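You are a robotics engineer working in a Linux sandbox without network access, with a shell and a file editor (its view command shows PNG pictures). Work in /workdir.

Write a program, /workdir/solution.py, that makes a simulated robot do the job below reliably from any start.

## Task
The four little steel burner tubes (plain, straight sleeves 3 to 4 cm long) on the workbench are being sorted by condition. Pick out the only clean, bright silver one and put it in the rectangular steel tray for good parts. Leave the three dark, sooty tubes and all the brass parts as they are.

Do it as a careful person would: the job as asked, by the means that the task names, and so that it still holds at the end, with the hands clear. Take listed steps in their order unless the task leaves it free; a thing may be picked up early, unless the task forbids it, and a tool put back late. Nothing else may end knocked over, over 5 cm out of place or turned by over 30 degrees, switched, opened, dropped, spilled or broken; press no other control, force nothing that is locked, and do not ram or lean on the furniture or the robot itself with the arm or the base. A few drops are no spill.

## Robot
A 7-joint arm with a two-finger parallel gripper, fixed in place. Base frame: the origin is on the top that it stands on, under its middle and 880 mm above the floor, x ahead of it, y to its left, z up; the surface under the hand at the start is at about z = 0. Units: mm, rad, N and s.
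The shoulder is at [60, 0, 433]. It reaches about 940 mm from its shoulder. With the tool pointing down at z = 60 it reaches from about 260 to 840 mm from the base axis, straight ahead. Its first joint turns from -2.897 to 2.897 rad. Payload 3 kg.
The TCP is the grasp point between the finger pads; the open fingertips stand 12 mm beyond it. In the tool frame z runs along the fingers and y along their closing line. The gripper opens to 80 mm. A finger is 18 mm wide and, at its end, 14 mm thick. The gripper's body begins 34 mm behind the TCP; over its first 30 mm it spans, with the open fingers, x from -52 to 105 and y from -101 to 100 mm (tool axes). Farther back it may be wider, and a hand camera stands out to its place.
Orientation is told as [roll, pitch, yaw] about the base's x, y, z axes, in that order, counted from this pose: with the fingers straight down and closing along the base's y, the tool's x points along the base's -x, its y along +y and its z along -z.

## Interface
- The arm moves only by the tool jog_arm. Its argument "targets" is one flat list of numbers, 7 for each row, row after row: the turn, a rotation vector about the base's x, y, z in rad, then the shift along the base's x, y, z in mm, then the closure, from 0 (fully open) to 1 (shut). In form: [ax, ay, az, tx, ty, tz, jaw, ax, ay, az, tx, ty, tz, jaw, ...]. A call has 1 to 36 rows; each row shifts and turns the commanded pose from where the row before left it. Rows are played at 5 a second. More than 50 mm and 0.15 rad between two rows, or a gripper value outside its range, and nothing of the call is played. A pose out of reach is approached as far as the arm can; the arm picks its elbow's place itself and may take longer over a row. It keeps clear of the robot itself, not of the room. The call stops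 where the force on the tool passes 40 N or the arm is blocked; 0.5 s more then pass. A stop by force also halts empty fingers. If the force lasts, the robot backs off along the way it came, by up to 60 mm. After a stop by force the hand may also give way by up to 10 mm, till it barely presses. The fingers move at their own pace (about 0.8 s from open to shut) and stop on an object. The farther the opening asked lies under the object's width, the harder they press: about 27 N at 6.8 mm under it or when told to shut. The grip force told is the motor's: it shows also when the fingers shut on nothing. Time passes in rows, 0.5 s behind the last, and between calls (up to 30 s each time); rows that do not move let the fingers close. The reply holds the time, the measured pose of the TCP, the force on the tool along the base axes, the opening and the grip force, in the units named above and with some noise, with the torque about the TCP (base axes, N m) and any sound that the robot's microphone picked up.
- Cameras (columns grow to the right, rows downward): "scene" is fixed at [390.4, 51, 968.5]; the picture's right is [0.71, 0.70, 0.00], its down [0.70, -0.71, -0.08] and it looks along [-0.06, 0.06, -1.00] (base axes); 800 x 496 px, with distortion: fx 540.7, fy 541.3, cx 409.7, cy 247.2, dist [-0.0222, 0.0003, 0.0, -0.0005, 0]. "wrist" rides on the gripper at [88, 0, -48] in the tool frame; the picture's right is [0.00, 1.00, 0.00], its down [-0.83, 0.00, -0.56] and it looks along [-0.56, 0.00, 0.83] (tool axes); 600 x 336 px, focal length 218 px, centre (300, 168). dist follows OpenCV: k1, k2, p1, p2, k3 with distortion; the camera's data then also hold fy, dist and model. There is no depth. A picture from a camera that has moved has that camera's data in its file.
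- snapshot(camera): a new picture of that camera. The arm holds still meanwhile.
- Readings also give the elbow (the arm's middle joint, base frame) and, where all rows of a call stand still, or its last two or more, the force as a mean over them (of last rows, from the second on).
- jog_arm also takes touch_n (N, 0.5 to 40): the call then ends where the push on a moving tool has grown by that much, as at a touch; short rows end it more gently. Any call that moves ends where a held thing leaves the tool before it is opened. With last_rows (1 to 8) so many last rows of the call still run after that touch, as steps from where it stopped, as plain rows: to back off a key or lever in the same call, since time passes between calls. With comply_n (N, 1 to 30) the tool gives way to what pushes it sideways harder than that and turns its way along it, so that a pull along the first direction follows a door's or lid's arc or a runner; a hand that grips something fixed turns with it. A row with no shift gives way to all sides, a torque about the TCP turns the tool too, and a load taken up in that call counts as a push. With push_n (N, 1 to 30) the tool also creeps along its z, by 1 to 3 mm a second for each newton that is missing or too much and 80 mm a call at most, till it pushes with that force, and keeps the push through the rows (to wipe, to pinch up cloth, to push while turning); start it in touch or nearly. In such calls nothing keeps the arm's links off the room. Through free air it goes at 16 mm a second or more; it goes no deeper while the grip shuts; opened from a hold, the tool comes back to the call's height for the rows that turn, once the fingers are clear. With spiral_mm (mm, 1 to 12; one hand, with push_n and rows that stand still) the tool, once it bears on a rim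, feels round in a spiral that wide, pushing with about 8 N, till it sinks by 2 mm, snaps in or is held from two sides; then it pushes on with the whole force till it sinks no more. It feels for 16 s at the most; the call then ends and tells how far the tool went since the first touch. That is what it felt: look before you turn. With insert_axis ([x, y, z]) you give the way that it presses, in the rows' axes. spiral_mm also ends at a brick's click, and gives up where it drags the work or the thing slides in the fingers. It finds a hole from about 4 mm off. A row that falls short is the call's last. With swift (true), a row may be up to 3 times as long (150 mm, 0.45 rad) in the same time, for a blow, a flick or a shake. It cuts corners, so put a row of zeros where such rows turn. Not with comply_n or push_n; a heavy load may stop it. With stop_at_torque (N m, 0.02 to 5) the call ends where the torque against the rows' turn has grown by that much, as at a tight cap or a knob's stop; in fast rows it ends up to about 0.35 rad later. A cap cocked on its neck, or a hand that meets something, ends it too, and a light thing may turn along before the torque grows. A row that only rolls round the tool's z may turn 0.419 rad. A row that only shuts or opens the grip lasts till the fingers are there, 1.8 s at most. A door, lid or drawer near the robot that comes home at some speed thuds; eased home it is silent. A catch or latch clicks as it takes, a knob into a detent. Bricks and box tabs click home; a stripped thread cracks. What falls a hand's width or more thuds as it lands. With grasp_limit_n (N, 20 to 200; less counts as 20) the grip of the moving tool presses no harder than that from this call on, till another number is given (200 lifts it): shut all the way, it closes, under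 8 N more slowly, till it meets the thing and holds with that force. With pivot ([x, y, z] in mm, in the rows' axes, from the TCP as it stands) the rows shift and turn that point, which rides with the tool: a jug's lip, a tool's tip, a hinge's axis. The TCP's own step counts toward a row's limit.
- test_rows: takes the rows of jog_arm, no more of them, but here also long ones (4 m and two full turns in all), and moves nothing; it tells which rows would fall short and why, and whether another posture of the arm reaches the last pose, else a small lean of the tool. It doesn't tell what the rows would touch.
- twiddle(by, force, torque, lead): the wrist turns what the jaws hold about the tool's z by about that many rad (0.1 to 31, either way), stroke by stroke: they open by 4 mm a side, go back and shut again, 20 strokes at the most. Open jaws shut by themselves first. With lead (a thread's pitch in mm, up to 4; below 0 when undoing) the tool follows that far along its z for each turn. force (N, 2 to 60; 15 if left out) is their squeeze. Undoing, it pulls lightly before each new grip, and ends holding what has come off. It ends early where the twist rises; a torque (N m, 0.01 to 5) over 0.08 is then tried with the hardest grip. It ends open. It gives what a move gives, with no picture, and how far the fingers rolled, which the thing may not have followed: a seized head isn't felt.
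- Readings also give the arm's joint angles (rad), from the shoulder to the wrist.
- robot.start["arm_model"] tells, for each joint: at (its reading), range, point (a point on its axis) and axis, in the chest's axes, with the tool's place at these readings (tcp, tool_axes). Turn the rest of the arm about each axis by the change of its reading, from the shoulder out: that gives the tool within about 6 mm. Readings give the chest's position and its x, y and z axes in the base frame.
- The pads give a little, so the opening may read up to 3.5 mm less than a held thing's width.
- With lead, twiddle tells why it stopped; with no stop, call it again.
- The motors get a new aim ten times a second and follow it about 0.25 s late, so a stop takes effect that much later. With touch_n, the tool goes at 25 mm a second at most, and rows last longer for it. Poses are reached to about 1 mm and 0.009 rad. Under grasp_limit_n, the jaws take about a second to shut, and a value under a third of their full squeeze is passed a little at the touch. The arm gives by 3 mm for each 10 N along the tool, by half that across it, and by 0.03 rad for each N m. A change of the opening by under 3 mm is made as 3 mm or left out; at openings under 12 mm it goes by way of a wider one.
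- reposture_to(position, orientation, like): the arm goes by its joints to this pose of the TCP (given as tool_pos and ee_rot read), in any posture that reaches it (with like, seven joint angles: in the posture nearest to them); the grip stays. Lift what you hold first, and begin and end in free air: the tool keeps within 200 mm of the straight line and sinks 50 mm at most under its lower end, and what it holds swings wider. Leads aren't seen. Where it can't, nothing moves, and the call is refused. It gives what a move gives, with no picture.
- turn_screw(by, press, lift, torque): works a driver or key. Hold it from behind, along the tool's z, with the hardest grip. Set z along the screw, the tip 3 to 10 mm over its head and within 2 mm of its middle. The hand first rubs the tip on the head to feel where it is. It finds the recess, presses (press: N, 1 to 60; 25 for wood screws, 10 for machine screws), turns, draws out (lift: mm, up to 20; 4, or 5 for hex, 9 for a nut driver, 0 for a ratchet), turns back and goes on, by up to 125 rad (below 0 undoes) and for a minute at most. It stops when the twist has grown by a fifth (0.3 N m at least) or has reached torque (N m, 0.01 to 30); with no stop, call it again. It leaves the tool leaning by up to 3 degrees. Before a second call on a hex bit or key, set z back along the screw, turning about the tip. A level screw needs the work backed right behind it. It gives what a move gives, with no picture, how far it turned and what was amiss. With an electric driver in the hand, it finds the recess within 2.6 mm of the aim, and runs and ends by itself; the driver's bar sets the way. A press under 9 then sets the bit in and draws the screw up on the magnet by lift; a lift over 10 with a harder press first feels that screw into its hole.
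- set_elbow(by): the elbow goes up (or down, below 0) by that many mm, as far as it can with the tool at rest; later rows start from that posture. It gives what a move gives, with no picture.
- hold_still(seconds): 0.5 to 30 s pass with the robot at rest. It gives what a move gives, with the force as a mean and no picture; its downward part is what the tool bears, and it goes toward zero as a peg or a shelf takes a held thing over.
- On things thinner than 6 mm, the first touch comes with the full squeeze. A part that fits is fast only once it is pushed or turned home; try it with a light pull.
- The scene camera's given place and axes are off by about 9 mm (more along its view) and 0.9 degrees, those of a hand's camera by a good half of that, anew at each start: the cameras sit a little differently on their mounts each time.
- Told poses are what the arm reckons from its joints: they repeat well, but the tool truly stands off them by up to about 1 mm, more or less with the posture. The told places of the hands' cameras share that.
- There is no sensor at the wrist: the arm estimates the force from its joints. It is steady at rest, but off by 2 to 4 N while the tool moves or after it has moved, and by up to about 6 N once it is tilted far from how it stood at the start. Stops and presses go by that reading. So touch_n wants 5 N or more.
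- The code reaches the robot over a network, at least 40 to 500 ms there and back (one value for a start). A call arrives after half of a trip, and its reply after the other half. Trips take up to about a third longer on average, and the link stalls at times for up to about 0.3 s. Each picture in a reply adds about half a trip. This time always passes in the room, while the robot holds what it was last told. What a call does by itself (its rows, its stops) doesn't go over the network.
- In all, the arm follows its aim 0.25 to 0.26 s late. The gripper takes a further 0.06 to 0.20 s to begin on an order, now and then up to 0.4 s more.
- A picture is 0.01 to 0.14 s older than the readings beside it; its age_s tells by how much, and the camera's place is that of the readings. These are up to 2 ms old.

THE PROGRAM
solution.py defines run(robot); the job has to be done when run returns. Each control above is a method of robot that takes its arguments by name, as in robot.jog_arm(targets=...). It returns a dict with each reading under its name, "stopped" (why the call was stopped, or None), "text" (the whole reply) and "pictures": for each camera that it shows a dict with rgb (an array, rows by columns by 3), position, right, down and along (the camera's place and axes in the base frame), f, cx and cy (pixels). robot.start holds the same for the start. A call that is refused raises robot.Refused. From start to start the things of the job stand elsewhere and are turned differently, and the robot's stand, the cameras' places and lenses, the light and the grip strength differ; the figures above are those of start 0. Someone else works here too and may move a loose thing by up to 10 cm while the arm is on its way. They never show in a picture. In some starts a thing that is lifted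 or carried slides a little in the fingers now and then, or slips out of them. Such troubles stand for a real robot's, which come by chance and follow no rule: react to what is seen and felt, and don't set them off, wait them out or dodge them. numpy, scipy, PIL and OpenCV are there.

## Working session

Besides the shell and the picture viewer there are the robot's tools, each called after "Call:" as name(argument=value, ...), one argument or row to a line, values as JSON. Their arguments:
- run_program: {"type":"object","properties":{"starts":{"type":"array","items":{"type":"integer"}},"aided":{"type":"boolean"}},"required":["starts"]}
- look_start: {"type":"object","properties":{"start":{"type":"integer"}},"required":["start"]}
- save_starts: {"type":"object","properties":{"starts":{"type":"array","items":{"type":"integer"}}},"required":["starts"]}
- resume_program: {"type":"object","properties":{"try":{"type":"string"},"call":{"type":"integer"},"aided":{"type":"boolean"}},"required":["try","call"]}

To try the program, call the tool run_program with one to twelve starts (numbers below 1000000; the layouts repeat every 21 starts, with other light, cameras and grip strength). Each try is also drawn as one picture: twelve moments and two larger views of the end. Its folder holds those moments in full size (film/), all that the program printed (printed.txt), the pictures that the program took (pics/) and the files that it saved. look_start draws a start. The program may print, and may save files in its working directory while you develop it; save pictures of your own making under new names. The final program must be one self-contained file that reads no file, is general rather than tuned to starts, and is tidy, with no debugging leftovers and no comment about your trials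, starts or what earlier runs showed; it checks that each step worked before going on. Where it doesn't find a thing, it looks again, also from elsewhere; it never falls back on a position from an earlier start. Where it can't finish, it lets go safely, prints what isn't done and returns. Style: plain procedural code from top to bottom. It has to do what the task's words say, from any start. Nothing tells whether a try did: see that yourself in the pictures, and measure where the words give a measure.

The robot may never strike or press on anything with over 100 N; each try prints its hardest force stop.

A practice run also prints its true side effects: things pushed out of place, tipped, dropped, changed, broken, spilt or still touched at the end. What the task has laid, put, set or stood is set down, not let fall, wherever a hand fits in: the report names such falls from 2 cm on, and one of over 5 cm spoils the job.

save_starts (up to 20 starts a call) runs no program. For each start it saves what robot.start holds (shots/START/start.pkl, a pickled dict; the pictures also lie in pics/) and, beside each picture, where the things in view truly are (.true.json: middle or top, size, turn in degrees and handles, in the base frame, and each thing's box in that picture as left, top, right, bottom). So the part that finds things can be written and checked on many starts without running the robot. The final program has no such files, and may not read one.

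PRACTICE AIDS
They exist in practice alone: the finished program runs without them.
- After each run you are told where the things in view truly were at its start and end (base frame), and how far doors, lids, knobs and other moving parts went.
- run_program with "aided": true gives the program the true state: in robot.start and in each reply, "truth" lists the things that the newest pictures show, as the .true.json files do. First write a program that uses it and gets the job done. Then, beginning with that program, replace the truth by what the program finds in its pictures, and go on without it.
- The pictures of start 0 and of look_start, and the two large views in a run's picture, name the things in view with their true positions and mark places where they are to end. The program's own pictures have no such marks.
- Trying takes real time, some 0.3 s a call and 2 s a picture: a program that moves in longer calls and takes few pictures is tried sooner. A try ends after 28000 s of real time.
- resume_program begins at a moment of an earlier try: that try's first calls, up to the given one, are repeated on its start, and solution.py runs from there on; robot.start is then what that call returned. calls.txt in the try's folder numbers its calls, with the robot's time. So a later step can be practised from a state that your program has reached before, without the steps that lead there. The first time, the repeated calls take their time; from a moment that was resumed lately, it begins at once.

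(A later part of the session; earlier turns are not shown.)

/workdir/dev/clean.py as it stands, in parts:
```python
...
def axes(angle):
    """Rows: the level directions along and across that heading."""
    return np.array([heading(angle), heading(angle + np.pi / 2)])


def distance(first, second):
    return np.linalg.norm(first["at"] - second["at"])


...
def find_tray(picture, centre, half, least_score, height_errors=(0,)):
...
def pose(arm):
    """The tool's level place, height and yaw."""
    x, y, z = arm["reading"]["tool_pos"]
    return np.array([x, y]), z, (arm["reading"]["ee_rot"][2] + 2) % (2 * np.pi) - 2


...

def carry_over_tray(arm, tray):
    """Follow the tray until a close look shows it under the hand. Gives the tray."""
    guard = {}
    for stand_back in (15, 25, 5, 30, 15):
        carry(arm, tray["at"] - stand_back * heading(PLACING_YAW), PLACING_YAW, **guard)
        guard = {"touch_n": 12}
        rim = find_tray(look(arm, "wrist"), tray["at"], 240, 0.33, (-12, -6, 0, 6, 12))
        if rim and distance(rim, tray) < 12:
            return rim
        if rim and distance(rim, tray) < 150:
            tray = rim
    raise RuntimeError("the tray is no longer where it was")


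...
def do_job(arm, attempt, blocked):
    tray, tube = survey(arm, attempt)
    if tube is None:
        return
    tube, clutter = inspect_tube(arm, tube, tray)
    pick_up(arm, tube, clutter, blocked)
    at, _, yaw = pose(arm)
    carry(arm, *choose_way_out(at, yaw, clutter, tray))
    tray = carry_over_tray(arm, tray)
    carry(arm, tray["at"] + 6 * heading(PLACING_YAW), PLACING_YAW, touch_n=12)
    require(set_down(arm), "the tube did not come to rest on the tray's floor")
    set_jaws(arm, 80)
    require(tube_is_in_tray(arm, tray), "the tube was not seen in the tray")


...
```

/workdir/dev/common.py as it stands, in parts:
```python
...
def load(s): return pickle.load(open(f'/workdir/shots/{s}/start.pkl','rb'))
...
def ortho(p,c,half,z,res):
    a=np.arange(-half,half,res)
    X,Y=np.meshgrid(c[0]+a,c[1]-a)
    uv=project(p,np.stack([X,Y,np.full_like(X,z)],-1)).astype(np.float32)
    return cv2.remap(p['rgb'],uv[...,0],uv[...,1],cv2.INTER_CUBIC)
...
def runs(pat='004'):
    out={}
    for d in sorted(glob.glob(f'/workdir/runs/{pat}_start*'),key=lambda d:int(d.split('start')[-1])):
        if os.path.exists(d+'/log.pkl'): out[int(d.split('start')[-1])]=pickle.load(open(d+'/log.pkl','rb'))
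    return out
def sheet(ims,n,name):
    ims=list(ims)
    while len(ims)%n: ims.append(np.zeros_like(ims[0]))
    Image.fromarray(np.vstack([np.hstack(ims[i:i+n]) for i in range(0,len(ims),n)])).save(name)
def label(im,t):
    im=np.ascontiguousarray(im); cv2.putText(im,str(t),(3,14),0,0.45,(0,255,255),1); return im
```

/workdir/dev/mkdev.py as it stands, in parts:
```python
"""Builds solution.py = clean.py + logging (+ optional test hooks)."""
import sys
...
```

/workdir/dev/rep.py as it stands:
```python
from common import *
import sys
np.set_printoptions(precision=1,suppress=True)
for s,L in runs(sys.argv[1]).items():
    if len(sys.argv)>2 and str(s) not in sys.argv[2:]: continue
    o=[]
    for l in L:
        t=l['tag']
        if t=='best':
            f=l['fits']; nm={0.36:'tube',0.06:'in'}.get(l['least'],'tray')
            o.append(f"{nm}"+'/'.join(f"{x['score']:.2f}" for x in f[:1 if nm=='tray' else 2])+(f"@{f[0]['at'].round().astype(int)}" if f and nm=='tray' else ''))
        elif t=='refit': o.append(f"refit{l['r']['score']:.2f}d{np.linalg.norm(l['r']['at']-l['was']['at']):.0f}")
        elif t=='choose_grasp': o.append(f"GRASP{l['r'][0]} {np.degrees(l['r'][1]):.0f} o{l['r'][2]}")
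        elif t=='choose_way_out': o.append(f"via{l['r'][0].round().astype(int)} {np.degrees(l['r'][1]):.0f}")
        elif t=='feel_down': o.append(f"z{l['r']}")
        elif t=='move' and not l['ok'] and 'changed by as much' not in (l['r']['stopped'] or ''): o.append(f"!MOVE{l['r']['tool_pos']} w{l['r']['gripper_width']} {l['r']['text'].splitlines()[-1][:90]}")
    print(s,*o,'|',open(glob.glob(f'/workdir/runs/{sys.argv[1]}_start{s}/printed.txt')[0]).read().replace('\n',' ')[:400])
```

View /tmp/a.png

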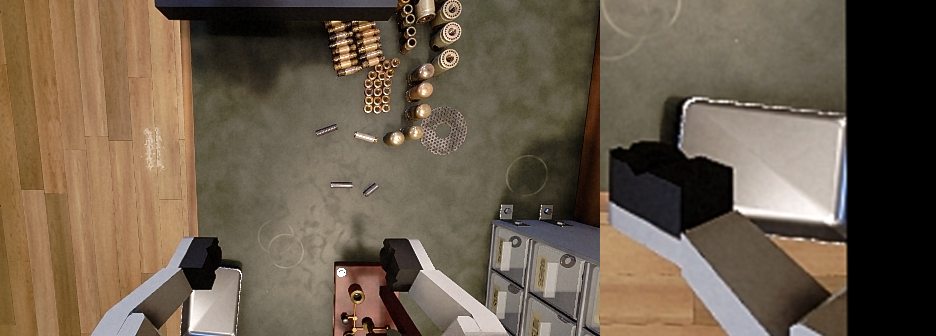

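Call:
run_program(
  starts=[56,40,41,42,43,46,48,49],
)

```text
start 56: the program ran to its end; ended at 74 s after 44 calls; force stops 0; side effects: none; picture: runs/007_start56/film.png
truly, at the start (base frame, mm): burner tube middle [326.0, 206.0, 6.0], turned 164.0 degrees; steel parts tray middle [513.0, -39.0, 11.0], turned 74.0 degrees; clamp lever middle [608.0, 210.0, 210.0], turned to 0.0 degrees (shut 0.0, open 90.0); clamp ram middle [630.0, 190.0, 170.0], slid to 0.0 (shut 0.0, open 32.0); sealing pad middle [630.0, 190.0, 103.0], slid to -0.0 (shut 0.0, open 13.0); burner tube middle [420.0, 161.0, 6.0], turned 0.0 degrees; burner tube middle [313.0, 130.0, 6.0], turned 20.0 degrees; hand pump middle [730.0, 180.0, 123.0], slid to -0.0 (shut 0.0, open 40.0); vent button middle [685.0, 170.0, 32.0], slid to -0.0 (shut 0.0, open 4.0); short burner tube middle [430.0, 218.0, 7.0], turned 40.0 degrees
truly, at the end (base frame, mm): burner tube middle [513.0, -36.0, 10.0], turned 0.0 degrees; steel parts tray middle [513.0, -39.0, 11.0], turned 74.0 degrees; clamp ram middle [630.0, 190.0, 170.0], slid to 0.0 (shut 0.0, open 32.0); clamp lever middle [608.0, 210.0, 210.0], turned to 0.0 degrees (shut 0.0, open 90.0); sealing pad middle [630.0, 190.0, 103.0], slid to -0.0 (shut 0.0, open 13.0); burner tube middle [420.0, 161.0, 6.0], turned 0.0 degrees; hand pump middle [730.0, 180.0, 123.0], slid to -0.0 (shut 0.0, open 40.0); burner tube middle [313.0, 130.0, 6.0], turned 20.0 degrees; short burner tube middle [430.0, 218.0, 7.0], turned 40.0 degrees; short domed cap middle [329.0, 254.0, 20.0], turned 0.0 degrees; lid of the wax tin middle [820.0, 130.0, 20.0], turned 0.0 degrees; knurled ring nut middle [271.0, 208.0, 4.0], turned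 0.0 degrees; tin of wax middle [820.0, 130.0, 11.0], turned 0.0 degrees; knurled ring nut middle [256.0, 209.0, 4.0], turned 0.0 degrees; knurled ring nut middle [273.0, 226.0, 4.0], turned 0.0 degrees; domed cap middle [318.0, 284.0, 24.0], turned 0.0 degrees
truly, parts that move: clamp lever turns from 0 (shut) to 90 (open) degrees: 0 at the start, 0 to 0 on the way, 0 at the end; clamp ram slides from 0 (shut) to 32 (open) mm: 0 at the start, 0 to 0 on the way, 0 at the end; sealing pad slides from 0 (shut) to 13 (open) mm: -0 at the start, -0 to -0 on the way, -0 at the end; hand pump slides from 0 (shut) to 40 (open) mm: -0 at the start, -0 to -0 on the way, -0 at the end; vent button slides from 0 (shut) to 4 (open) mm: -0 at the start, -0 to -0 on the way, -0 at the end
Done: the clean tube lies in the tray.

start 40: the program ran to its end; ended at 90 s after 44 calls; force stops 0; side effects: none; picture: runs/007_start40/film.png
truly, at the start (base frame, mm): burner tube middle [326.0, 206.0, 6.0], turned 164.0 degrees; steel parts tray middle [586.0, -50.0, 11.0], turned 105.0 degrees; domed cap middle [282.0, 293.0, 25.0], turned 0.0 degrees; domed cap middle [318.0, 284.0, 24.0], turned 0.0 degrees; domed cap middle [246.0, 294.0, 25.0], turned 0.0 degrees; domed cap middle [215.0, 294.0, 26.0], turned 0.0 degrees; short domed cap middle [329.0, 254.0, 20.0], turned 0.0 degrees; air chamber middle [193.0, 334.0, 21.0], turned -33.0 degrees; perforated disc middle [313.0, 357.0, 1.0], turned 0.0 degrees; knurled ring nut middle [270.0, 242.0, 4.0], turned 0.0 degrees; air chamber middle [150.0, 335.0, 21.0], turned 55.0 degrees; knurled ring nut middle [254.0, 241.0, 4.0], turned 0.0 degrees; knurled ring nut middle [238.0, 243.0, 4.0],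 turned 0.0 degrees; knurled ring nut middle [273.0, 226.0, 4.0], turned 0.0 degrees; top left small parts cabinet drawer middle [545.0, 543.0, 248.0], slid to 0.0 (shut 0.0, open 125.0); knurled ring nut middle [257.0, 225.0, 4.0], turned 0.0 degrees
truly, at the end (base frame, mm): burner tube middle [585.0, -50.0, 10.0], turned -177.0 degrees; steel parts tray middle [586.0, -50.0, 11.0], turned 105.0 degrees; clamp ram middle [630.0, 190.0, 170.0], slid to 0.0 (shut 0.0, open 32.0); clamp lever middle [608.0, 210.0, 210.0], turned to 0.0 degrees (shut 0.0, open 90.0); sealing pad middle [630.0, 190.0, 103.0], slid to -0.0 (shut 0.0, open 13.0); hand pump middle [730.0, 180.0, 123.0], slid to -0.0 (shut 0.0, open 40.0); vent button middle [685.0, 170.0, 32.0], slid to -0.0 (shut 0.0, open 4.0); burner tube middle [420.0, 161.0, 6.0], turned 0.0 degrees; gauge needle middle [708.0, 248.0, 103.0], turned to -0.0 degrees (shut 0.0, open 275.0); lid of the wax tin middle [820.0, 130.0, 20.0], turned 0.0 degrees; tin of wax middle [820.0, 130.0, 11.0], turned 0.0 degrees; short burner tube middle [430.0, 218.0, 7.0], turned 40.0 degrees; burner tube middle [313.0, 130.0, 6.0], turned 20.0 degrees; short domed cap middle [329.0, 254.0, 20.0], turned 0.0 degrees
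truly, parts that move: top left small parts cabinet drawer slides from 0 (shut) to 125 (open) mm: 0 at the start, 0 to 0 on the way, 0 at the end; clamp lever turns from 0 (shut) to 90 (open) degrees: 0 at the start, 0 to 0 on the way, 0 at the end; vent button slides from 0 (shut) to 4 (open) mm: -0 at the start, -0 to -0 on the way, -0 at the end; clamp ram slides from 0 (shut) to 32 (open) mm: 0 at the start, 0 to 0 on the way, 0 at the end; hand pump slides from 0 (shut) to 40 (open) mm: -0 at the start, -0 to -0 on the way, -0 at the end; sealing pad slides from 0 (shut) to 13 (open) mm: -0 at the start, -0 to -0 on the way, -0 at the end; gauge needle turns from 0 (shut) to 275 (open) degrees: -0 at the start, -0 to -0 on the way, -0 at the end
Done: the clean tube lies in the tray.

start 41: the program ran to its end; ended at 82 s after 46 calls; force stops 0; side effects: none; picture: runs/007_start41/film.png
truly, at the start (base frame, mm): burner tube middle [276.0, 206.0, 6.0], turned 164.0 degrees; steel parts tray middle [592.0, -77.0, 11.0], turned 3.0 degrees; clamp lever middle [558.0, 210.0, 210.0], turned to 0.0 degrees (shut 0.0, open 90.0); clamp ram middle [580.0, 190.0, 170.0], slid to 0.0 (shut 0.0, open 32.0); domed cap middle [268.0, 284.0, 24.0], turned 0.0 degrees; short domed cap middle [279.0, 254.0, 20.0], turned 0.0 degrees; sealing pad middle [580.0, 190.0, 103.0], slid to -0.0 (shut 0.0, open 13.0); short burner tube middle [380.0, 218.0, 7.0], turned 40.0 degrees; top left small parts cabinet drawer middle [494.0, 543.0, 248.0], slid to 0.0 (shut 0.0, open 125.0); domed cap middle [232.0, 293.0, 25.0], turned 0.0 degrees; second left small parts cabinet drawer middle [494.0, 543.0, 175.0], slid to 0.0 (shut 0.0, open 125.0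); burner tube middle [370.0, 161.0, 6.0], turned 0.0 degrees; perforated disc middle [263.0, 357.0, 1.0], turned 0.0 degrees; domed cap middle [196.0, 294.0, 25.0], turned 0.0 degrees; knurled ring nut middle [220.0, 242.0, 4.0], turned 0.0 degrees; knurled ring nut middle [223.0, 226.0, 4.0], turned 0.0 degrees
truly, at the end (base frame, mm): burner tube middle [591.0, -74.0, 10.0], turned -180.0 degrees; steel parts tray middle [592.0, -77.0, 11.0], turned 3.0 degrees; clamp ram middle [580.0, 190.0, 170.0], slid to 0.0 (shut 0.0, open 32.0); hand pump middle [680.0, 180.0, 123.0], slid to -0.0 (shut 0.0, open 40.0); sealing pad middle [580.0, 190.0, 103.0], slid to -0.0 (shut 0.0, open 13.0); clamp lever middle [558.0, 210.0, 210.0], turned to 0.0 degrees (shut 0.0, open 90.0); vent button middle [635.0, 170.0, 32.0], slid to -0.0 (shut 0.0, open 4.0); lid of the wax tin middle [770.0, 130.0, 20.0], turned 0.0 degrees; tin of wax middle [770.0, 130.0, 11.0], turned 0.0 degrees; gauge needle middle [658.0, 248.0, 103.0], turned to -0.0 degrees (shut 0.0, open 275.0); burner tube middle [370.0, 161.0, 6.0], turned 0.0 degrees; short burner tube middle [380.0, 218.0, 7.0], turned 40.0 degrees; burner tube middle [263.0, 130.0, 6.0], turned 20.0 degrees
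truly, parts that move: clamp lever turns from 0 (shut) to 90 (open) degrees: 0 at the start, 0 to 0 on the way, 0 at the end; clamp ram slides from 0 (shut) to 32 (open) mm: 0 at the start, 0 to 0 on the way, 0 at the end; sealing pad slides from 0 (shut) to 13 (open) mm: -0 at the start, -0 to -0 on the way, -0 at the end; top left small parts cabinet drawer slides from 0 (shut) to 125 (open) mm: 0 at the start, 0 to 0 on the way, 0 at the end; second left small parts cabinet drawer slides from 0 (shut) to 125 (open) mm: 0 at the start, 0 to 0 on the way, 0 at the end; top second small parts cabinet drawer slides from 0 (shut) to 125 (open) mm: 0 at the start, 0 to 0 on the way, 0 at the end; vent button slides from 0 (shut) to 4 (open) mm: -0 at the start, -0 to -0 on the way, -0 at the end; hand pump slides from 0 (shut) to 40 (open) mm: -0 at the start, -0 to -0 on the way, -0 at the end
Done: the clean tube lies in the tray.

start 42: the program ran to its end; ended at 82 s after 40 calls; force stops 0; side effects: none; picture: runs/007_start42/film.png
truly, at the start (base frame, mm): burner tube middle [276.0, 206.0, 6.0], turned 164.0 degrees; steel parts tray middle [566.0, -10.0, 11.0], turned 136.0 degrees; domed cap middle [232.0, 293.0, 25.0], turned 0.0 degrees; domed cap middle [268.0, 284.0, 24.0], turned 0.0 degrees; domed cap middle [196.0, 294.0, 25.0], turned 0.0 degrees; domed cap middle [165.0, 294.0, 26.0], turned 0.0 degrees; short domed cap middle [279.0, 254.0, 20.0], turned 0.0 degrees; air chamber middle [143.0, 334.0, 21.0], turned -33.0 degrees; perforated disc middle [263.0, 357.0, 1.0], turned 0.0 degrees; knurled ring nut middle [220.0, 242.0, 4.0], turned 0.0 degrees; knurled ring nut middle [204.0, 241.0, 4.0], turned 0.0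 degrees; knurled ring nut middle [188.0, 243.0, 4.0], turned 0.0 degrees; air chamber middle [100.0, 335.0, 21.0], turned 55.0 degrees; knurled ring nut middle [223.0, 226.0, 4.0], turned 0.0 degrees; knurled ring nut middle [207.0, 225.0, 4.0], turned 0.0 degrees; knurled ring nut middle [173.0, 243.0, 4.0], turned 0.0 degrees
truly, at the end (base frame, mm): burner tube middle [568.0, -2.0, 10.0], turned 0.0 degrees; steel parts tray middle [566.0, -10.0, 11.0], turned 136.0 degrees; clamp ram middle [580.0, 190.0, 170.0], slid to 0.0 (shut 0.0, open 32.0); clamp lever middle [558.0, 210.0, 210.0], turned to 0.0 degrees (shut 0.0, open 90.0); sealing pad middle [580.0, 190.0, 103.0], slid to -0.0 (shut 0.0, open 13.0); hand pump middle [680.0, 180.0, 123.0], slid to -0.0 (shut 0.0, open 40.0); vent button middle [635.0, 170.0, 32.0], slid to -0.0 (shut 0.0, open 4.0); gauge needle middle [658.0, 248.0, 103.0], turned to -0.0 degrees (shut 0.0, open 275.0); lid of the wax tin middle [770.0, 130.0, 20.0], turned 0.0 degrees; tin of wax middle [770.0, 130.0, 11.0], turned 0.0 degrees; burner tube middle [370.0, 161.0, 6.0], turned 0.0 degrees; short burner tube middle [380.0, 218.0, 7.0], turned 40.0 degrees; burner tube middle [263.0, 130.0, 6.0], turned 20.0 degrees; brass wire wheel middle [860.0, 280.0, 135.0], turned to 0.0 degrees (shut 0.0, open 360.0); short domed cap middle [279.0, 254.0, 20.0], turned 0.0 degrees; domed cap middle [268.0, 284.0, 24.0], turned 0.0 degrees
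truly, parts that move: top left small parts cabinet drawer slides from 0 (shut) to 125 (open) mm: 0 at the start, 0 to 0 on the way, 0 at the end; clamp lever turns from 0 (shut) to 90 (open) degrees: 0 at the start, 0 to 0 on the way, 0 at the end; vent button slides from 0 (shut) to 4 (open) mm: -0 at the start, -0 to -0 on the way, -0 at the end; sealing pad slides from 0 (shut) to 13 (open) mm: -0 at the start, -0 to -0 on the way, -0 at the end; hand pump slides from 0 (shut) to 40 (open) mm: -0 at the start, -0 to -0 on the way, -0 at the end; clamp ram slides from 0 (shut) to 32 (open) mm: 0 at the start, 0 to 0 on the way, 0 at the end; gauge needle turns from 0 (shut) to 275 (open) degrees: -0 at the start, -0 to -0 on the way, -0 at the end; brass wire wheel turns from 0 (shut) to 360 (open) degrees: 0 at the start, 0 to 0 on the way, 0 at the end
Done: the clean tube lies in the tray.

start 43: the program ran to its end; ended at 74 s after 40 calls; force stops 0; side effects: none; picture: runs/007_start43/film.png
truly, at the start (base frame, mm): burner tube middle [326.0, 206.0, 6.0], turned 164.0 degrees; steel parts tray middle [704.0, -50.0, 11.0], turned 89.0 degrees; domed cap middle [282.0, 293.0, 25.0], turned 0.0 degrees; domed cap middle [318.0, 284.0, 24.0], turned 0.0 degrees; domed cap middle [246.0, 294.0, 25.0], turned 0.0 degrees; short domed cap middle [329.0, 254.0, 20.0], turned 0.0 degrees; domed cap middle [215.0, 294.0, 26.0], turned 0.0 degrees; air chamber middle [193.0, 334.0, 21.0], turned -33.0 degrees; perforated disc middle [313.0, 357.0, 1.0], turned 0.0 degrees; knurled ring nut middle [270.0, 242.0, 4.0], turned 0.0 degrees; knurled ring nut middle [254.0, 241.0, 4.0], turned 0.0 degrees; knurled ring nut middle [273.0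, 226.0, 4.0], turned 0.0 degrees; knurled ring nut middle [238.0, 243.0, 4.0], turned 0.0 degrees; knurled ring nut middle [257.0, 225.0, 4.0], turned 0.0 degrees; knurled ring nut middle [271.0, 208.0, 4.0], turned 0.0 degrees; knurled ring nut middle [223.0, 243.0, 4.0], turned 0.0 degrees
truly, at the end (base frame, mm): burner tube middle [702.0, -47.0, 10.0], turned 180.0 degrees; steel parts tray middle [704.0, -50.0, 11.0], turned 89.0 degrees; hand pump middle [730.0, 180.0, 123.0], slid to -0.0 (shut 0.0, open 40.0); clamp ram middle [630.0, 190.0, 170.0], slid to 0.0 (shut 0.0, open 32.0); sealing pad middle [630.0, 190.0, 103.0], slid to -0.0 (shut 0.0, open 13.0); vent button middle [685.0, 170.0, 32.0], slid to -0.0 (shut 0.0, open 4.0); clamp lever middle [608.0, 210.0, 210.0], turned to 0.0 degrees (shut 0.0, open 90.0); lid of the wax tin middle [820.0, 130.0, 20.0], turned 0.0 degrees; tin of wax middle [820.0, 130.0, 11.0], turned 0.0 degrees; gauge needle middle [708.0, 248.0, 103.0], turned to -0.0 degrees (shut 0.0, open 275.0); brass wire wheel middle [910.0, 280.0, 135.0], turned to 0.0 degrees (shut 0.0, open 360.0); brass tube brush middle [1089.0, 10.0, 7.0], turned -8.0 degrees; burner tube middle [420.0, 161.0, 6.0], turned 0.0 degrees; short burner tube middle [430.0, 218.0, 7.0], turned 40.0 degrees
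truly, parts that move: clamp lever turns from 0 (shut) to 90 (open) degrees: 0 at the start, 0 to 0 on the way, 0 at the end; vent button slides from 0 (shut) to 4 (open) mm: -0 at the start, -0 to -0 on the way, -0 at the end; hand pump slides from 0 (shut) to 40 (open) mm: -0 at the start, -0 to -0 on the way, -0 at the end; sealing pad slides from 0 (shut) to 13 (open) mm: -0 at the start, -0 to -0 on the way, -0 at the end; clamp ram slides from 0 (shut) to 32 (open) mm: 0 at the start, 0 to 0 on the way, 0 at the end; brass wire wheel turns from 0 (shut) to 360 (open) degrees: 0 at the start, 0 to 0 on the way, 0 at the end; gauge needle turns from 0 (shut) to 275 (open) degrees: -0 at the start, -0 to -0 on the way, -0 at the end
Done: the clean tube lies in the tray.

start 46: the program ran to its end; ended at 87 s after 39 calls; force stops 0; side effects: none; picture: runs/007_start46/film.png
truly, at the start (base frame, mm): burner tube middle [326.0, 206.0, 6.0], turned 164.0 degrees; steel parts tray middle [582.0, 13.0, 11.0], turned 150.0 degrees; clamp lever middle [608.0, 210.0, 210.0], turned to 0.0 degrees (shut 0.0, open 90.0); clamp ram middle [630.0, 190.0, 170.0], slid to 0.0 (shut 0.0, open 32.0); sealing pad middle [630.0, 190.0, 103.0], slid to -0.0 (shut 0.0, open 13.0); hand pump middle [730.0, 180.0, 123.0], slid to -0.0 (shut 0.0, open 40.0); burner tube middle [420.0, 161.0, 6.0], turned 0.0 degrees; vent button middle [685.0, 170.0, 32.0], slid to -0.0 (shut 0.0, open 4.0); short burner tube middle [430.0, 218.0, 7.0], turned 40.0 degrees; burner tube middle [313.0, 130.0, 6.0], turned 20.0 degrees
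truly, at the end (base frame, mm): burner tube middle [581.0, 16.0, 10.0], turned -180.0 degrees; steel parts tray middle [582.0, 13.0, 11.0], turned 150.0 degrees; clamp ram middle [630.0, 190.0, 170.0], slid to 0.0 (shut 0.0, open 32.0); clamp lever middle [608.0, 210.0, 210.0], turned to 0.0 degrees (shut 0.0, open 90.0); sealing pad middle [630.0, 190.0, 103.0], slid to -0.0 (shut 0.0, open 13.0); hand pump middle [730.0, 180.0, 123.0], slid to -0.0 (shut 0.0, open 40.0); vent button middle [685.0, 170.0, 32.0], slid to -0.0 (shut 0.0, open 4.0); gauge needle middle [708.0, 248.0, 103.0], turned to -0.0 degrees (shut 0.0, open 275.0); burner tube middle [420.0, 161.0, 6.0], turned 0.0 degrees; lid of the wax tin middle [820.0, 130.0, 20.0], turned 0.0 degrees; short burner tube middle [430.0, 218.0, 7.0], turned 40.0 degrees; tin of wax middle [820.0, 130.0, 11.0], turned 0.0 degrees; burner tube middle [313.0, 130.0, 6.0], turned 20.0 degrees; short domed cap middle [329.0, 254.0, 20.0], turned 0.0 degrees; domed cap middle [318.0, 284.0, 24.0], turned 0.0 degrees; knurled ring nut middle [271.0, 208.0, 4.0], turned 0.0 degrees
truly, parts that move: clamp lever turns from 0 (shut) to 90 (open) degrees: 0 at the start, 0 to 0 on the way, 0 at the end; clamp ram slides from 0 (shut) to 32 (open) mm: 0 at the start, 0 to 0 on the way, 0 at the end; sealing pad slides from 0 (shut) to 13 (open) mm: -0 at the start, -0 to -0 on the way, -0 at the end; hand pump slides from 0 (shut) to 40 (open) mm: -0 at the start, -0 to -0 on the way, -0 at the end; vent button slides from 0 (shut) to 4 (open) mm: -0 at the start, -0 to -0 on the way, -0 at the end; gauge needle turns from 0 (shut) to 275 (open) degrees: -0 at the start, -0 to -0 on the way, -0 at the end
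Done: the clean tube lies in the tray.

start 48: the program ran to its end; ended at 87 s after 48 calls; force stops 0; side effects: none; picture: runs/007_start48/film.png
truly, at the start (base frame, mm): burner tube middle [326.0, 206.0, 6.0], turned 164.0 degrees; steel parts tray middle [633.0, -77.0, 11.0], turned -158.0 degrees; clamp lever middle [608.0, 210.0, 210.0], turned to 0.0 degrees (shut 0.0, open 90.0); clamp ram middle [630.0, 190.0, 170.0], slid to 0.0 (shut 0.0, open 32.0); sealing pad middle [630.0, 190.0, 103.0], slid to -0.0 (shut 0.0, open 13.0); burner tube middle [420.0, 161.0, 6.0], turned 0.0 degrees; burner tube middle [313.0, 130.0, 6.0], turned 20.0 degrees; hand pump middle [730.0, 180.0, 123.0], slid to -0.0 (shut 0.0, open 40.0); short burner tube middle [430.0, 218.0, 7.0], turned 40.0 degrees; vent button middle [685.0, 170.0, 32.0], slid to -0.0 (shut 0.0, open 4.0); short domed cap middle [329.0, 254.0, 20.0], turned 0.0 degrees; knurled ring nut middle [271.0, 208.0, 4.0], turned 0.0 degrees
truly, at the end (base frame, mm): burner tube middle [631.0, -76.0, 10.0], turned -180.0 degrees; steel parts tray middle [633.0, -77.0, 11.0], turned -159.0 degrees; clamp ram middle [630.0, 190.0, 170.0], slid to 0.0 (shut 0.0, open 32.0); sealing pad middle [630.0, 190.0, 103.0], slid to -0.0 (shut 0.0, open 13.0); hand pump middle [730.0, 180.0, 123.0], slid to -0.0 (shut 0.0, open 40.0); clamp lever middle [608.0, 210.0, 210.0], turned to 0.0 degrees (shut 0.0, open 90.0); vent button middle [685.0, 170.0, 32.0], slid to -0.0 (shut 0.0, open 4.0); lid of the wax tin middle [820.0, 130.0, 20.0], turned 0.0 degrees; tin of wax middle [820.0, 130.0, 11.0], turned 0.0 degrees; gauge needle middle [708.0, 248.0, 103.0], turned to -0.0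 degrees (shut 0.0, open 275.0); burner tube middle [420.0, 161.0, 6.0], turned 0.0 degrees; short burner tube middle [430.0, 218.0, 7.0], turned 40.0 degrees; burner tube middle [313.0, 130.0, 6.0], turned 20.0 degrees
truly, parts that move: clamp lever turns from 0 (shut) to 90 (open) degrees: 0 at the start, 0 to 0 on the way, 0 at the end; clamp ram slides from 0 (shut) to 32 (open) mm: 0 at the start, 0 to 0 on the way, 0 at the end; sealing pad slides from 0 (shut) to 13 (open) mm: -0 at the start, -0 to -0 on the way, -0 at the end; hand pump slides from 0 (shut) to 40 (open) mm: -0 at the start, -0 to -0 on the way, -0 at the end; vent button slides from 0 (shut) to 4 (open) mm: -0 at the start, -0 to -0 on the way, -0 at the end; brass wire wheel turns from 0 (shut) to 360 (open) degrees: 0 at the start, 0 to 0 on the way, 0 at the end; bristles of the tube brush slides from 0 (shut) to 3 (open) mm: -0 at the start, -0 to -0 on the way, -0 at the end; gauge needle turns from 0 (shut) to 275 (open) degrees: -0 at the start, -0 to -0 on the way, -0 at the end
Done: the clean tube lies in the tray.

start 49: the program ran to its end; ended at 86 s after 42 calls; force stops 0; side effects: none; picture: runs/007_start49/film.png
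truly, at the start (base frame, mm): burner tube middle [226.0, 256.0, 6.0], turned 164.0 degrees; steel parts tray middle [407.0, 6.0, 11.0], turned -8.0 degrees; clamp lever middle [508.0, 260.0, 210.0], turned to 0.0 degrees (shut 0.0, open 90.0); clamp ram middle [530.0, 240.0, 170.0], slid to 0.0 (shut 0.0, open 32.0); top left small parts cabinet drawer middle [444.0, 593.0, 248.0], slid to 0.0 (shut 0.0, open 125.0); sealing pad middle [530.0, 240.0, 103.0], slid to -0.0 (shut 0.0, open 13.0); second left small parts cabinet drawer middle [444.0, 593.0, 175.0], slid to 0.0 (shut 0.0, open 125.0); top second small parts cabinet drawer middle [542.0, 593.0, 248.0], slid to 0.0 (shut 0.0, open 125.0); short burner tube middle [330.0, 268.0, 7.0], turned 40.0 degrees; short domed cap middle [229.0, 304.0, 20.0], turned 0.0 degrees; domed cap middle [218.0, 334.0, 24.0], turned 0.0 degrees; hand pump middle [630.0, 230.0, 123.0], slid to -0.0 (shut 0.0, open 40.0); second second small parts cabinet drawer middle [542.0, 593.0, 175.0], slid to 0.0 (shut 0.0, open 125.0); washer middle [431.0, 573.0, 86.0], turned -175.0 degrees; third left small parts cabinet drawer middle [444.0, 593.0, 102.0], slid to 0.0 (shut 0.0, open 125.0); burner tube middle [320.0, 211.0, 6.0], turned 0.0 degrees
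truly, at the end (base frame, mm): burner tube middle [405.0, 9.0, 10.0], turned -180.0 degrees; steel parts tray middle [407.0, 6.0, 11.0], turned -8.0 degrees; clamp ram middle [530.0, 240.0, 170.0], slid to 0.0 (shut 0.0, open 32.0); clamp lever middle [508.0, 260.0, 210.0], turned to 0.0 degrees (shut 0.0, open 90.0); sealing pad middle [530.0, 240.0, 103.0], slid to -0.0 (shut 0.0, open 13.0); burner tube middle [320.0, 211.0, 6.0], turned 0.0 degrees; burner tube middle [213.0, 180.0, 6.0], turned 20.0 degrees; vent button middle [585.0, 220.0, 32.0], slid to -0.0 (shut 0.0, open 4.0); hand pump middle [630.0, 230.0, 123.0], slid to -0.0 (shut 0.0, open 40.0); short burner tube middle [330.0, 268.0, 7.0], turned 40.0 degrees; short domed cap middle [229.0, 304.0, 20.0], turned 0.0 degrees; knurled ring nut middle [171.0, 258.0, 4.0], turned 0.0 degrees; lid of the wax tin middle [720.0, 180.0, 20.0], turned 0.0 degrees; tin of wax middle [720.0, 180.0, 11.0], turned 0.0 degrees; knurled ring nut middle [156.0, 259.0, 4.0], turned 0.0 degrees; knurled ring nut middle [173.0, 276.0, 4.0], turned 0.0 degrees
truly, parts that move: clamp lever turns from 0 (shut) to 90 (open) degrees: 0 at the start, 0 to 0 on the way, 0 at the end; clamp ram slides from 0 (shut) to 32 (open) mm: 0 at the start, 0 to 0 on the way, 0 at the end; top left small parts cabinet drawer slides from 0 (shut) to 125 (open) mm: 0 at the start, 0 to 0 on the way, 0 at the end; sealing pad slides from 0 (shut) to 13 (open) mm: -0 at the start, -0 to -0 on the way, -0 at the end; second left small parts cabinet drawer slides from 0 (shut) to 125 (open) mm: 0 at the start, 0 to 0 on the way, 0 at the end; top second small parts cabinet drawer slides from 0 (shut) to 125 (open) mm: 0 at the start,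 0 to 0 on the way, 0 at the end; hand pump slides from 0 (shut) to 40 (open) mm: -0 at the start, -0 to -0 on the way, -0 at the end; second second small parts cabinet drawer slides from 0 (shut) to 125 (open) mm: 0 at the start, 0 to 0 on the way, 0 at the end
Done: the clean tube lies in the tray.
```

```bash
cd /workdir/dev; python3 rep.py 007 | cut -c1-260; cat > e3.py <<'E'
from common import *
import clean as S
from multiprocessing import Pool
cv2.setNumThreads(1)
H=[(s,l) for s,L in runs('007').items() for l in L if l['tag']=='hover']
def f(i):
    s,l=H[i]; p=dict(l['p'],clear=np.float32(l['p']['clear']))
    c=np.array(l['tool'][:2])+(0,15)
    r=S.find_tray(p,c,260,0,(-12,-6,0,6,12))
    return r,c
if __name__=='__main__':
  R=Pool(8).map(f,range(len(H))); ims=[]; o={}
  for (s,l),(r,c) in zip(H,R):
    e=S.distance(r,l['rim'])
    o.setdefault(s,[]).append(f"{(l['rim']['at']-c).round().astype(int)} {r['score']:.2f} e{e:.0f};")
    if e>15:
        im=ortho(l['p'],c,260,22,1.3).copy()
        for t,col in((r,(255,0,0)),(l['rim'],(0,255,0))):
            q=t['at']+(np.array([(1,1),(1,-1),(-1,-1),(-1,1)])*S.TRAY_HALF)@S.axes(t['angle'])-c
            cv2.polylines(im,[np.int32(q*(1,-1)/1.3+200)],True,col,1)
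        ims.append(label(im,s))
  for s in o: print(s,*o[s])
  if ims: sheet(ims[:12],4,'/tmp/a.png')
E
python3 e3.py
```

```text
40 tray0.97@[579 -32] tube1.00/0.13 tube0.99/0.95 tube0.95/0.86 tube1.00/0.98 GRASP[326.  207.6] 75 o32 refit0.49d4 z13.9 via[385 104] 75 tray0.36@[588 -52] tray0.41@[584 -53] z18.0 tray0.90@[584 -53] in0.12 | Done: the clean tube lies in the tray. 
41 tray0.85@[589 -83] tube1.00/0.16 tube0.97/0.09 tube0.91/0.82 tube1.00/0.98 GRASP[276.7 206.1] 75 o32 refit0.50d3 z13.5 via[326  97] 75 tray0.47@[592 -81] z18.1 tray0.89@[590 -79] in0.28 | Done: the clean tube lies in the tray. 
42 tray0.88@[567 -16] tube0.89/0.24 tube1.00/0.97 tube0.93/0.81 tube1.00/0.14 GRASP[276.1 205.9] 75 o32 refit0.55d3 z13.9 via[336 102] 75 tray0.50@[565  -7] z18.5 tray0.93@[563  -8] in0.27 | Done: the clean tube lies in the tray. 
43 tray0.79@[704 -51] tube0.81/0.15 tube0.99/0.09 tube0.92/0.84 tube1.00/0.91 GRASP[327. 207.] 75 o32 refit0.49d2 z13.4 via[392 106] 75 tray0.38@[702 -53] z17.4 tray0.90@[702 -53] in0.27 | Done: the clean tube lies in the tray. 
46 tray0.84@[606   7] tube1.00/0.12 tube1.00/0.91 tube0.94/0.83 tube1.00/0.15 GRASP[326.3 206.9] 75 o32 refit0.51d1 z13.7 via[389 104] 75 tray0.55@[580  13] tray0.55@[582  12] z18.4 tray0.96@[581  10] in0.21 | Done: the clean tube lies in the tray. 
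48 tray0.78@[633 -48] tube1.00/0.21 tube0.97/0.77 tube0.98/0.85 tube1.00/0.94 GRASP[325.4 207.2] 75 o32 refit0.50d1 z14.4 via[391 108] 75 tray0.50@[632 -79] tray0.50@[633 -81] z18.8 tray0.92@[632 -79] in0.24 | Done: the clean tube lies in the tray. 
49 tray0.93@[423 -14] tube0.94/0.21 tube1.00/0.96 tube0.89/0.81 tube0.92/0.10 GRASP[225.4 257. ] 75 o32 refit0.46d6 z12.7 via[306 167] 7 tray0.42@[406   3] tray0.50@[406   5] z16.7 tray0.90@[406   3] in0.23 | Done: the clean tube lies in the tray. 
56 tray0.75@[534 -51] tube1.00/0.15 tube0.99/0.95 tube0.88/0.81 tube0.92/0.85 GRASP[326.3 206.9] 75 o32 refit0.46d6 z13.6 via[370  95] 75 tray0.33@[507 -40] tray0.37@[512 -39] z18.0 tray0.91@[511 -41] in0.31/0.22 | Done: the clean tube lies in the tray. 
40 [-95 -30] 0.40 e1; [110 -59] 0.31 e6; [96 29] 0.37 e7; [ 58 111] 0.20 e39; [-29  96] 0.25 e82; [-111   58] 0.34 e28;
41 [-96 -31] 0.34 e20; [ -59 -109] 0.20 e109; [ 30 -96] 0.31 e4; [110 -58] 0.31 e16; [95 30] 0.39 e42; [ 59 109] 0.22 e156; [-30  96] 0.22 e69; [-111   58] 0.36 e32;
42 [-95 -31] 0.66 e3; [95 30] 0.39 e4; [ 59 111] 0.23 e131; [-30  96] 0.23 e122; [-110   58] 0.43 e8;
43 [-96 -30] 0.37 e14; [110 -58] 0.26 e5; [96 30] 0.42 e18; [ 58 111] 0.21 e100; [-30  96] 0.27 e62;
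46 [96 30] 0.35 e4; [ 58 111] 0.22 e119; [-29  95] 0.20 e115; [-111   58] 0.49 e4;
48 [-95 -31] 0.22 e3; [ -59 -109] 0.22 e161; [ 29 -96] 0.32 e5; [111 -59] 0.26 e8; [96 30] 0.44 e8; [ 59 110] 0.24 e161; [-30  95] 0.21 e215; [-110   59] 0.32 e20;
49 [-96 -30] 0.39 e6; [95 30] 0.33 e3; [ 57 111] 0.26 e192; [-29  94] 0.20 e81; [-111   59] 0.40 e6;
56 [-96 -29] 0.28 e48; [111 -60] 0.22 e284; [95 30] 0.40 e8; [ 59 110] 0.22 e87; [-30  95] 0.25 e98; [-111   59] 0.29 e8;
```

View /tmp/a.png

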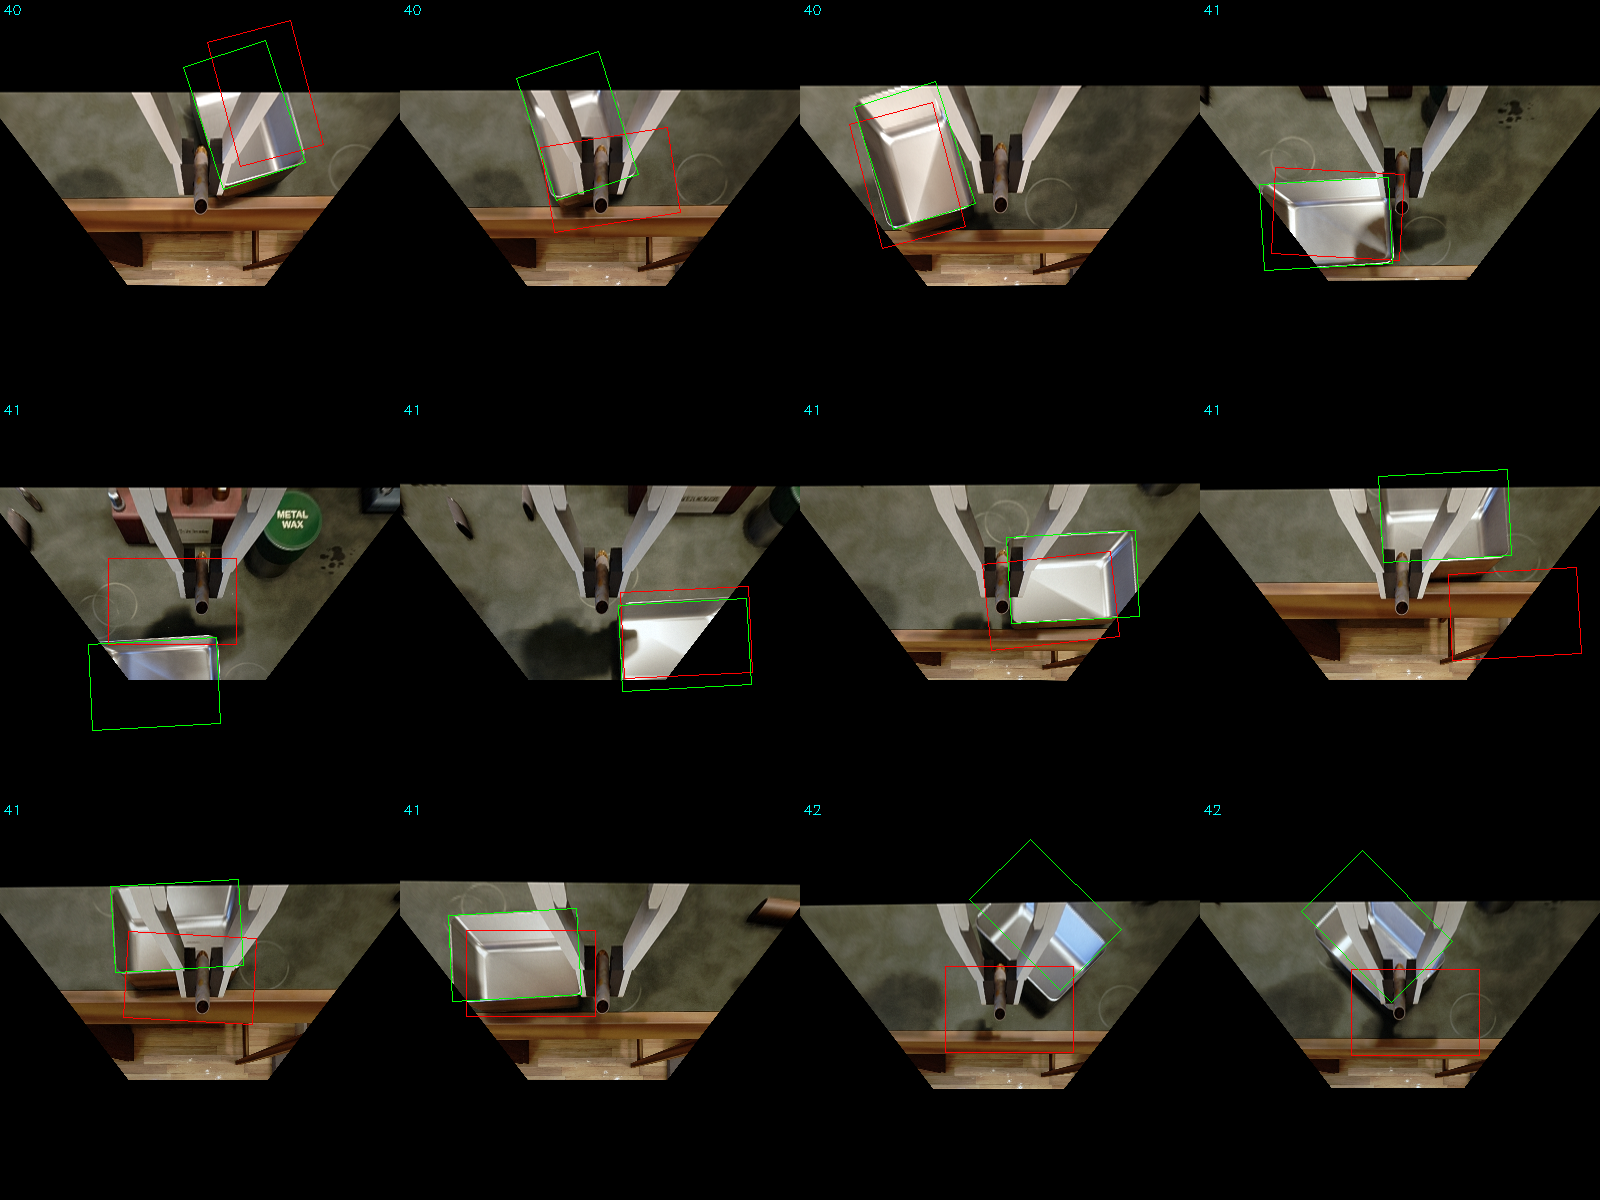

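```bash
cd /workdir/dev; python3 - <<'E'
s=open('clean.py').read()
def rep(a,b):
    global s
    assert s.count(a)==1,(s.count(a),a)
    s=s.replace(a,b)
rep("def carry_over_tray(arm, tray):","def carry_over_tray(arm, tray, attempt):")
rep('''    guard = {}
    for stand_back''','''    least_score = max(0.29 - 0.03 * attempt, 0.2)  # the fingers hide much of the rim from so low
    guard = {}
    for stand_back''')
rep("240, 0.33, (-12","240, least_score, (-12")
rep("tray = carry_over_tray(arm, tray)","tray = carry_over_tray(arm, tray, attempt)")
open('clean.py','w').write(s)
E
cat > mkhook.py <<'E'
import sys
from common import *
modes=dict(a.split('=') for a in sys.argv[1:])
tab={round(float(load(int(s))['pictures']['scene']['position'][0]),1):m for s,m in modes.items()}
assert len(tab)==len(modes)
open('h_fault.py','w').write(f'''
_TAB={tab!r}
_S={{}}
def _before(robot):
    _S['mode']=_TAB.get(round(float(robot.start['pictures']['scene']['position'][0]),1),'').split(','); print('MODE',_S['mode'])
def _once(m):
    if m in _S['mode']: _S['mode'].remove(m); return True
def _drop(arm):
    arm['robot'].jog_arm(targets=[0,0,0,0,0,0,0.75]); arm['reading']=arm['robot'].jog_arm(targets=[0,0,0,0,0,0,1]*2)
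_carry=carry
def carry(arm,at,yaw,**g):
    n=len(arm['trail']); here,_,y0=pose(arm)
    if n==1 and _once('droplift'): _drop(arm)
    if n==1 and _once('drophalf'): _carry(arm,(here+at)/2,(y0+yaw)/2); _drop(arm)
    if n==2 and _once('dropvia'): _drop(arm)
    for d in (0,45,60,75,90,105):
        if n==2 and _once(f'drop{{d}}'): _carry(arm,at+(0,15)+d*(here-at)/np.linalg.norm(here-at),yaw); _drop(arm)
    _carry(arm,at,yaw,**g)
_survey=survey
def survey(arm,attempt):
    tray,tube=_survey(arm,attempt)
    for m,d in dict(trayx=(100,0),traymx=(-100,0),traymy=(0,-100),trayy=(0,100),trayd=(-50,-50)).items():
        if _once(m): tray=dict(tray,at=tray['at']+d)
    for m,d in dict(tubex=(95,-40),tubey=(0,100),tubemy=(-10,-90)).items():
        if _once(m): tube=dict(tube,at=tube['at']+d)
    return tray,tube
_insp=inspect_tube
def inspect_tube(arm,tube,tray):
    tube,c=_insp(arm,tube,tray)
    for m,d in dict(late40=(40,-10),late13=(13,-3),latedark=(-13,-76)).items():
        if _once(m): tube=dict(tube,at=tube['at']+d)
    return tube,c
_look=look
def look(arm,cam):
    p=_look(arm,cam)
    if cam=='scene' and 'noscene' in _S['mode']: p['rgb']=np.zeros_like(p['rgb'])
    return p
''')
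E
python3 mkhook.py 0=droplift 1=dropvia 2=drop0 3=drop105 4=drop75 5=traymy 6=tubex,late40 7=noscene,trayx; python3 mkdev.py h_fault.py
```

```text
(no output)
```

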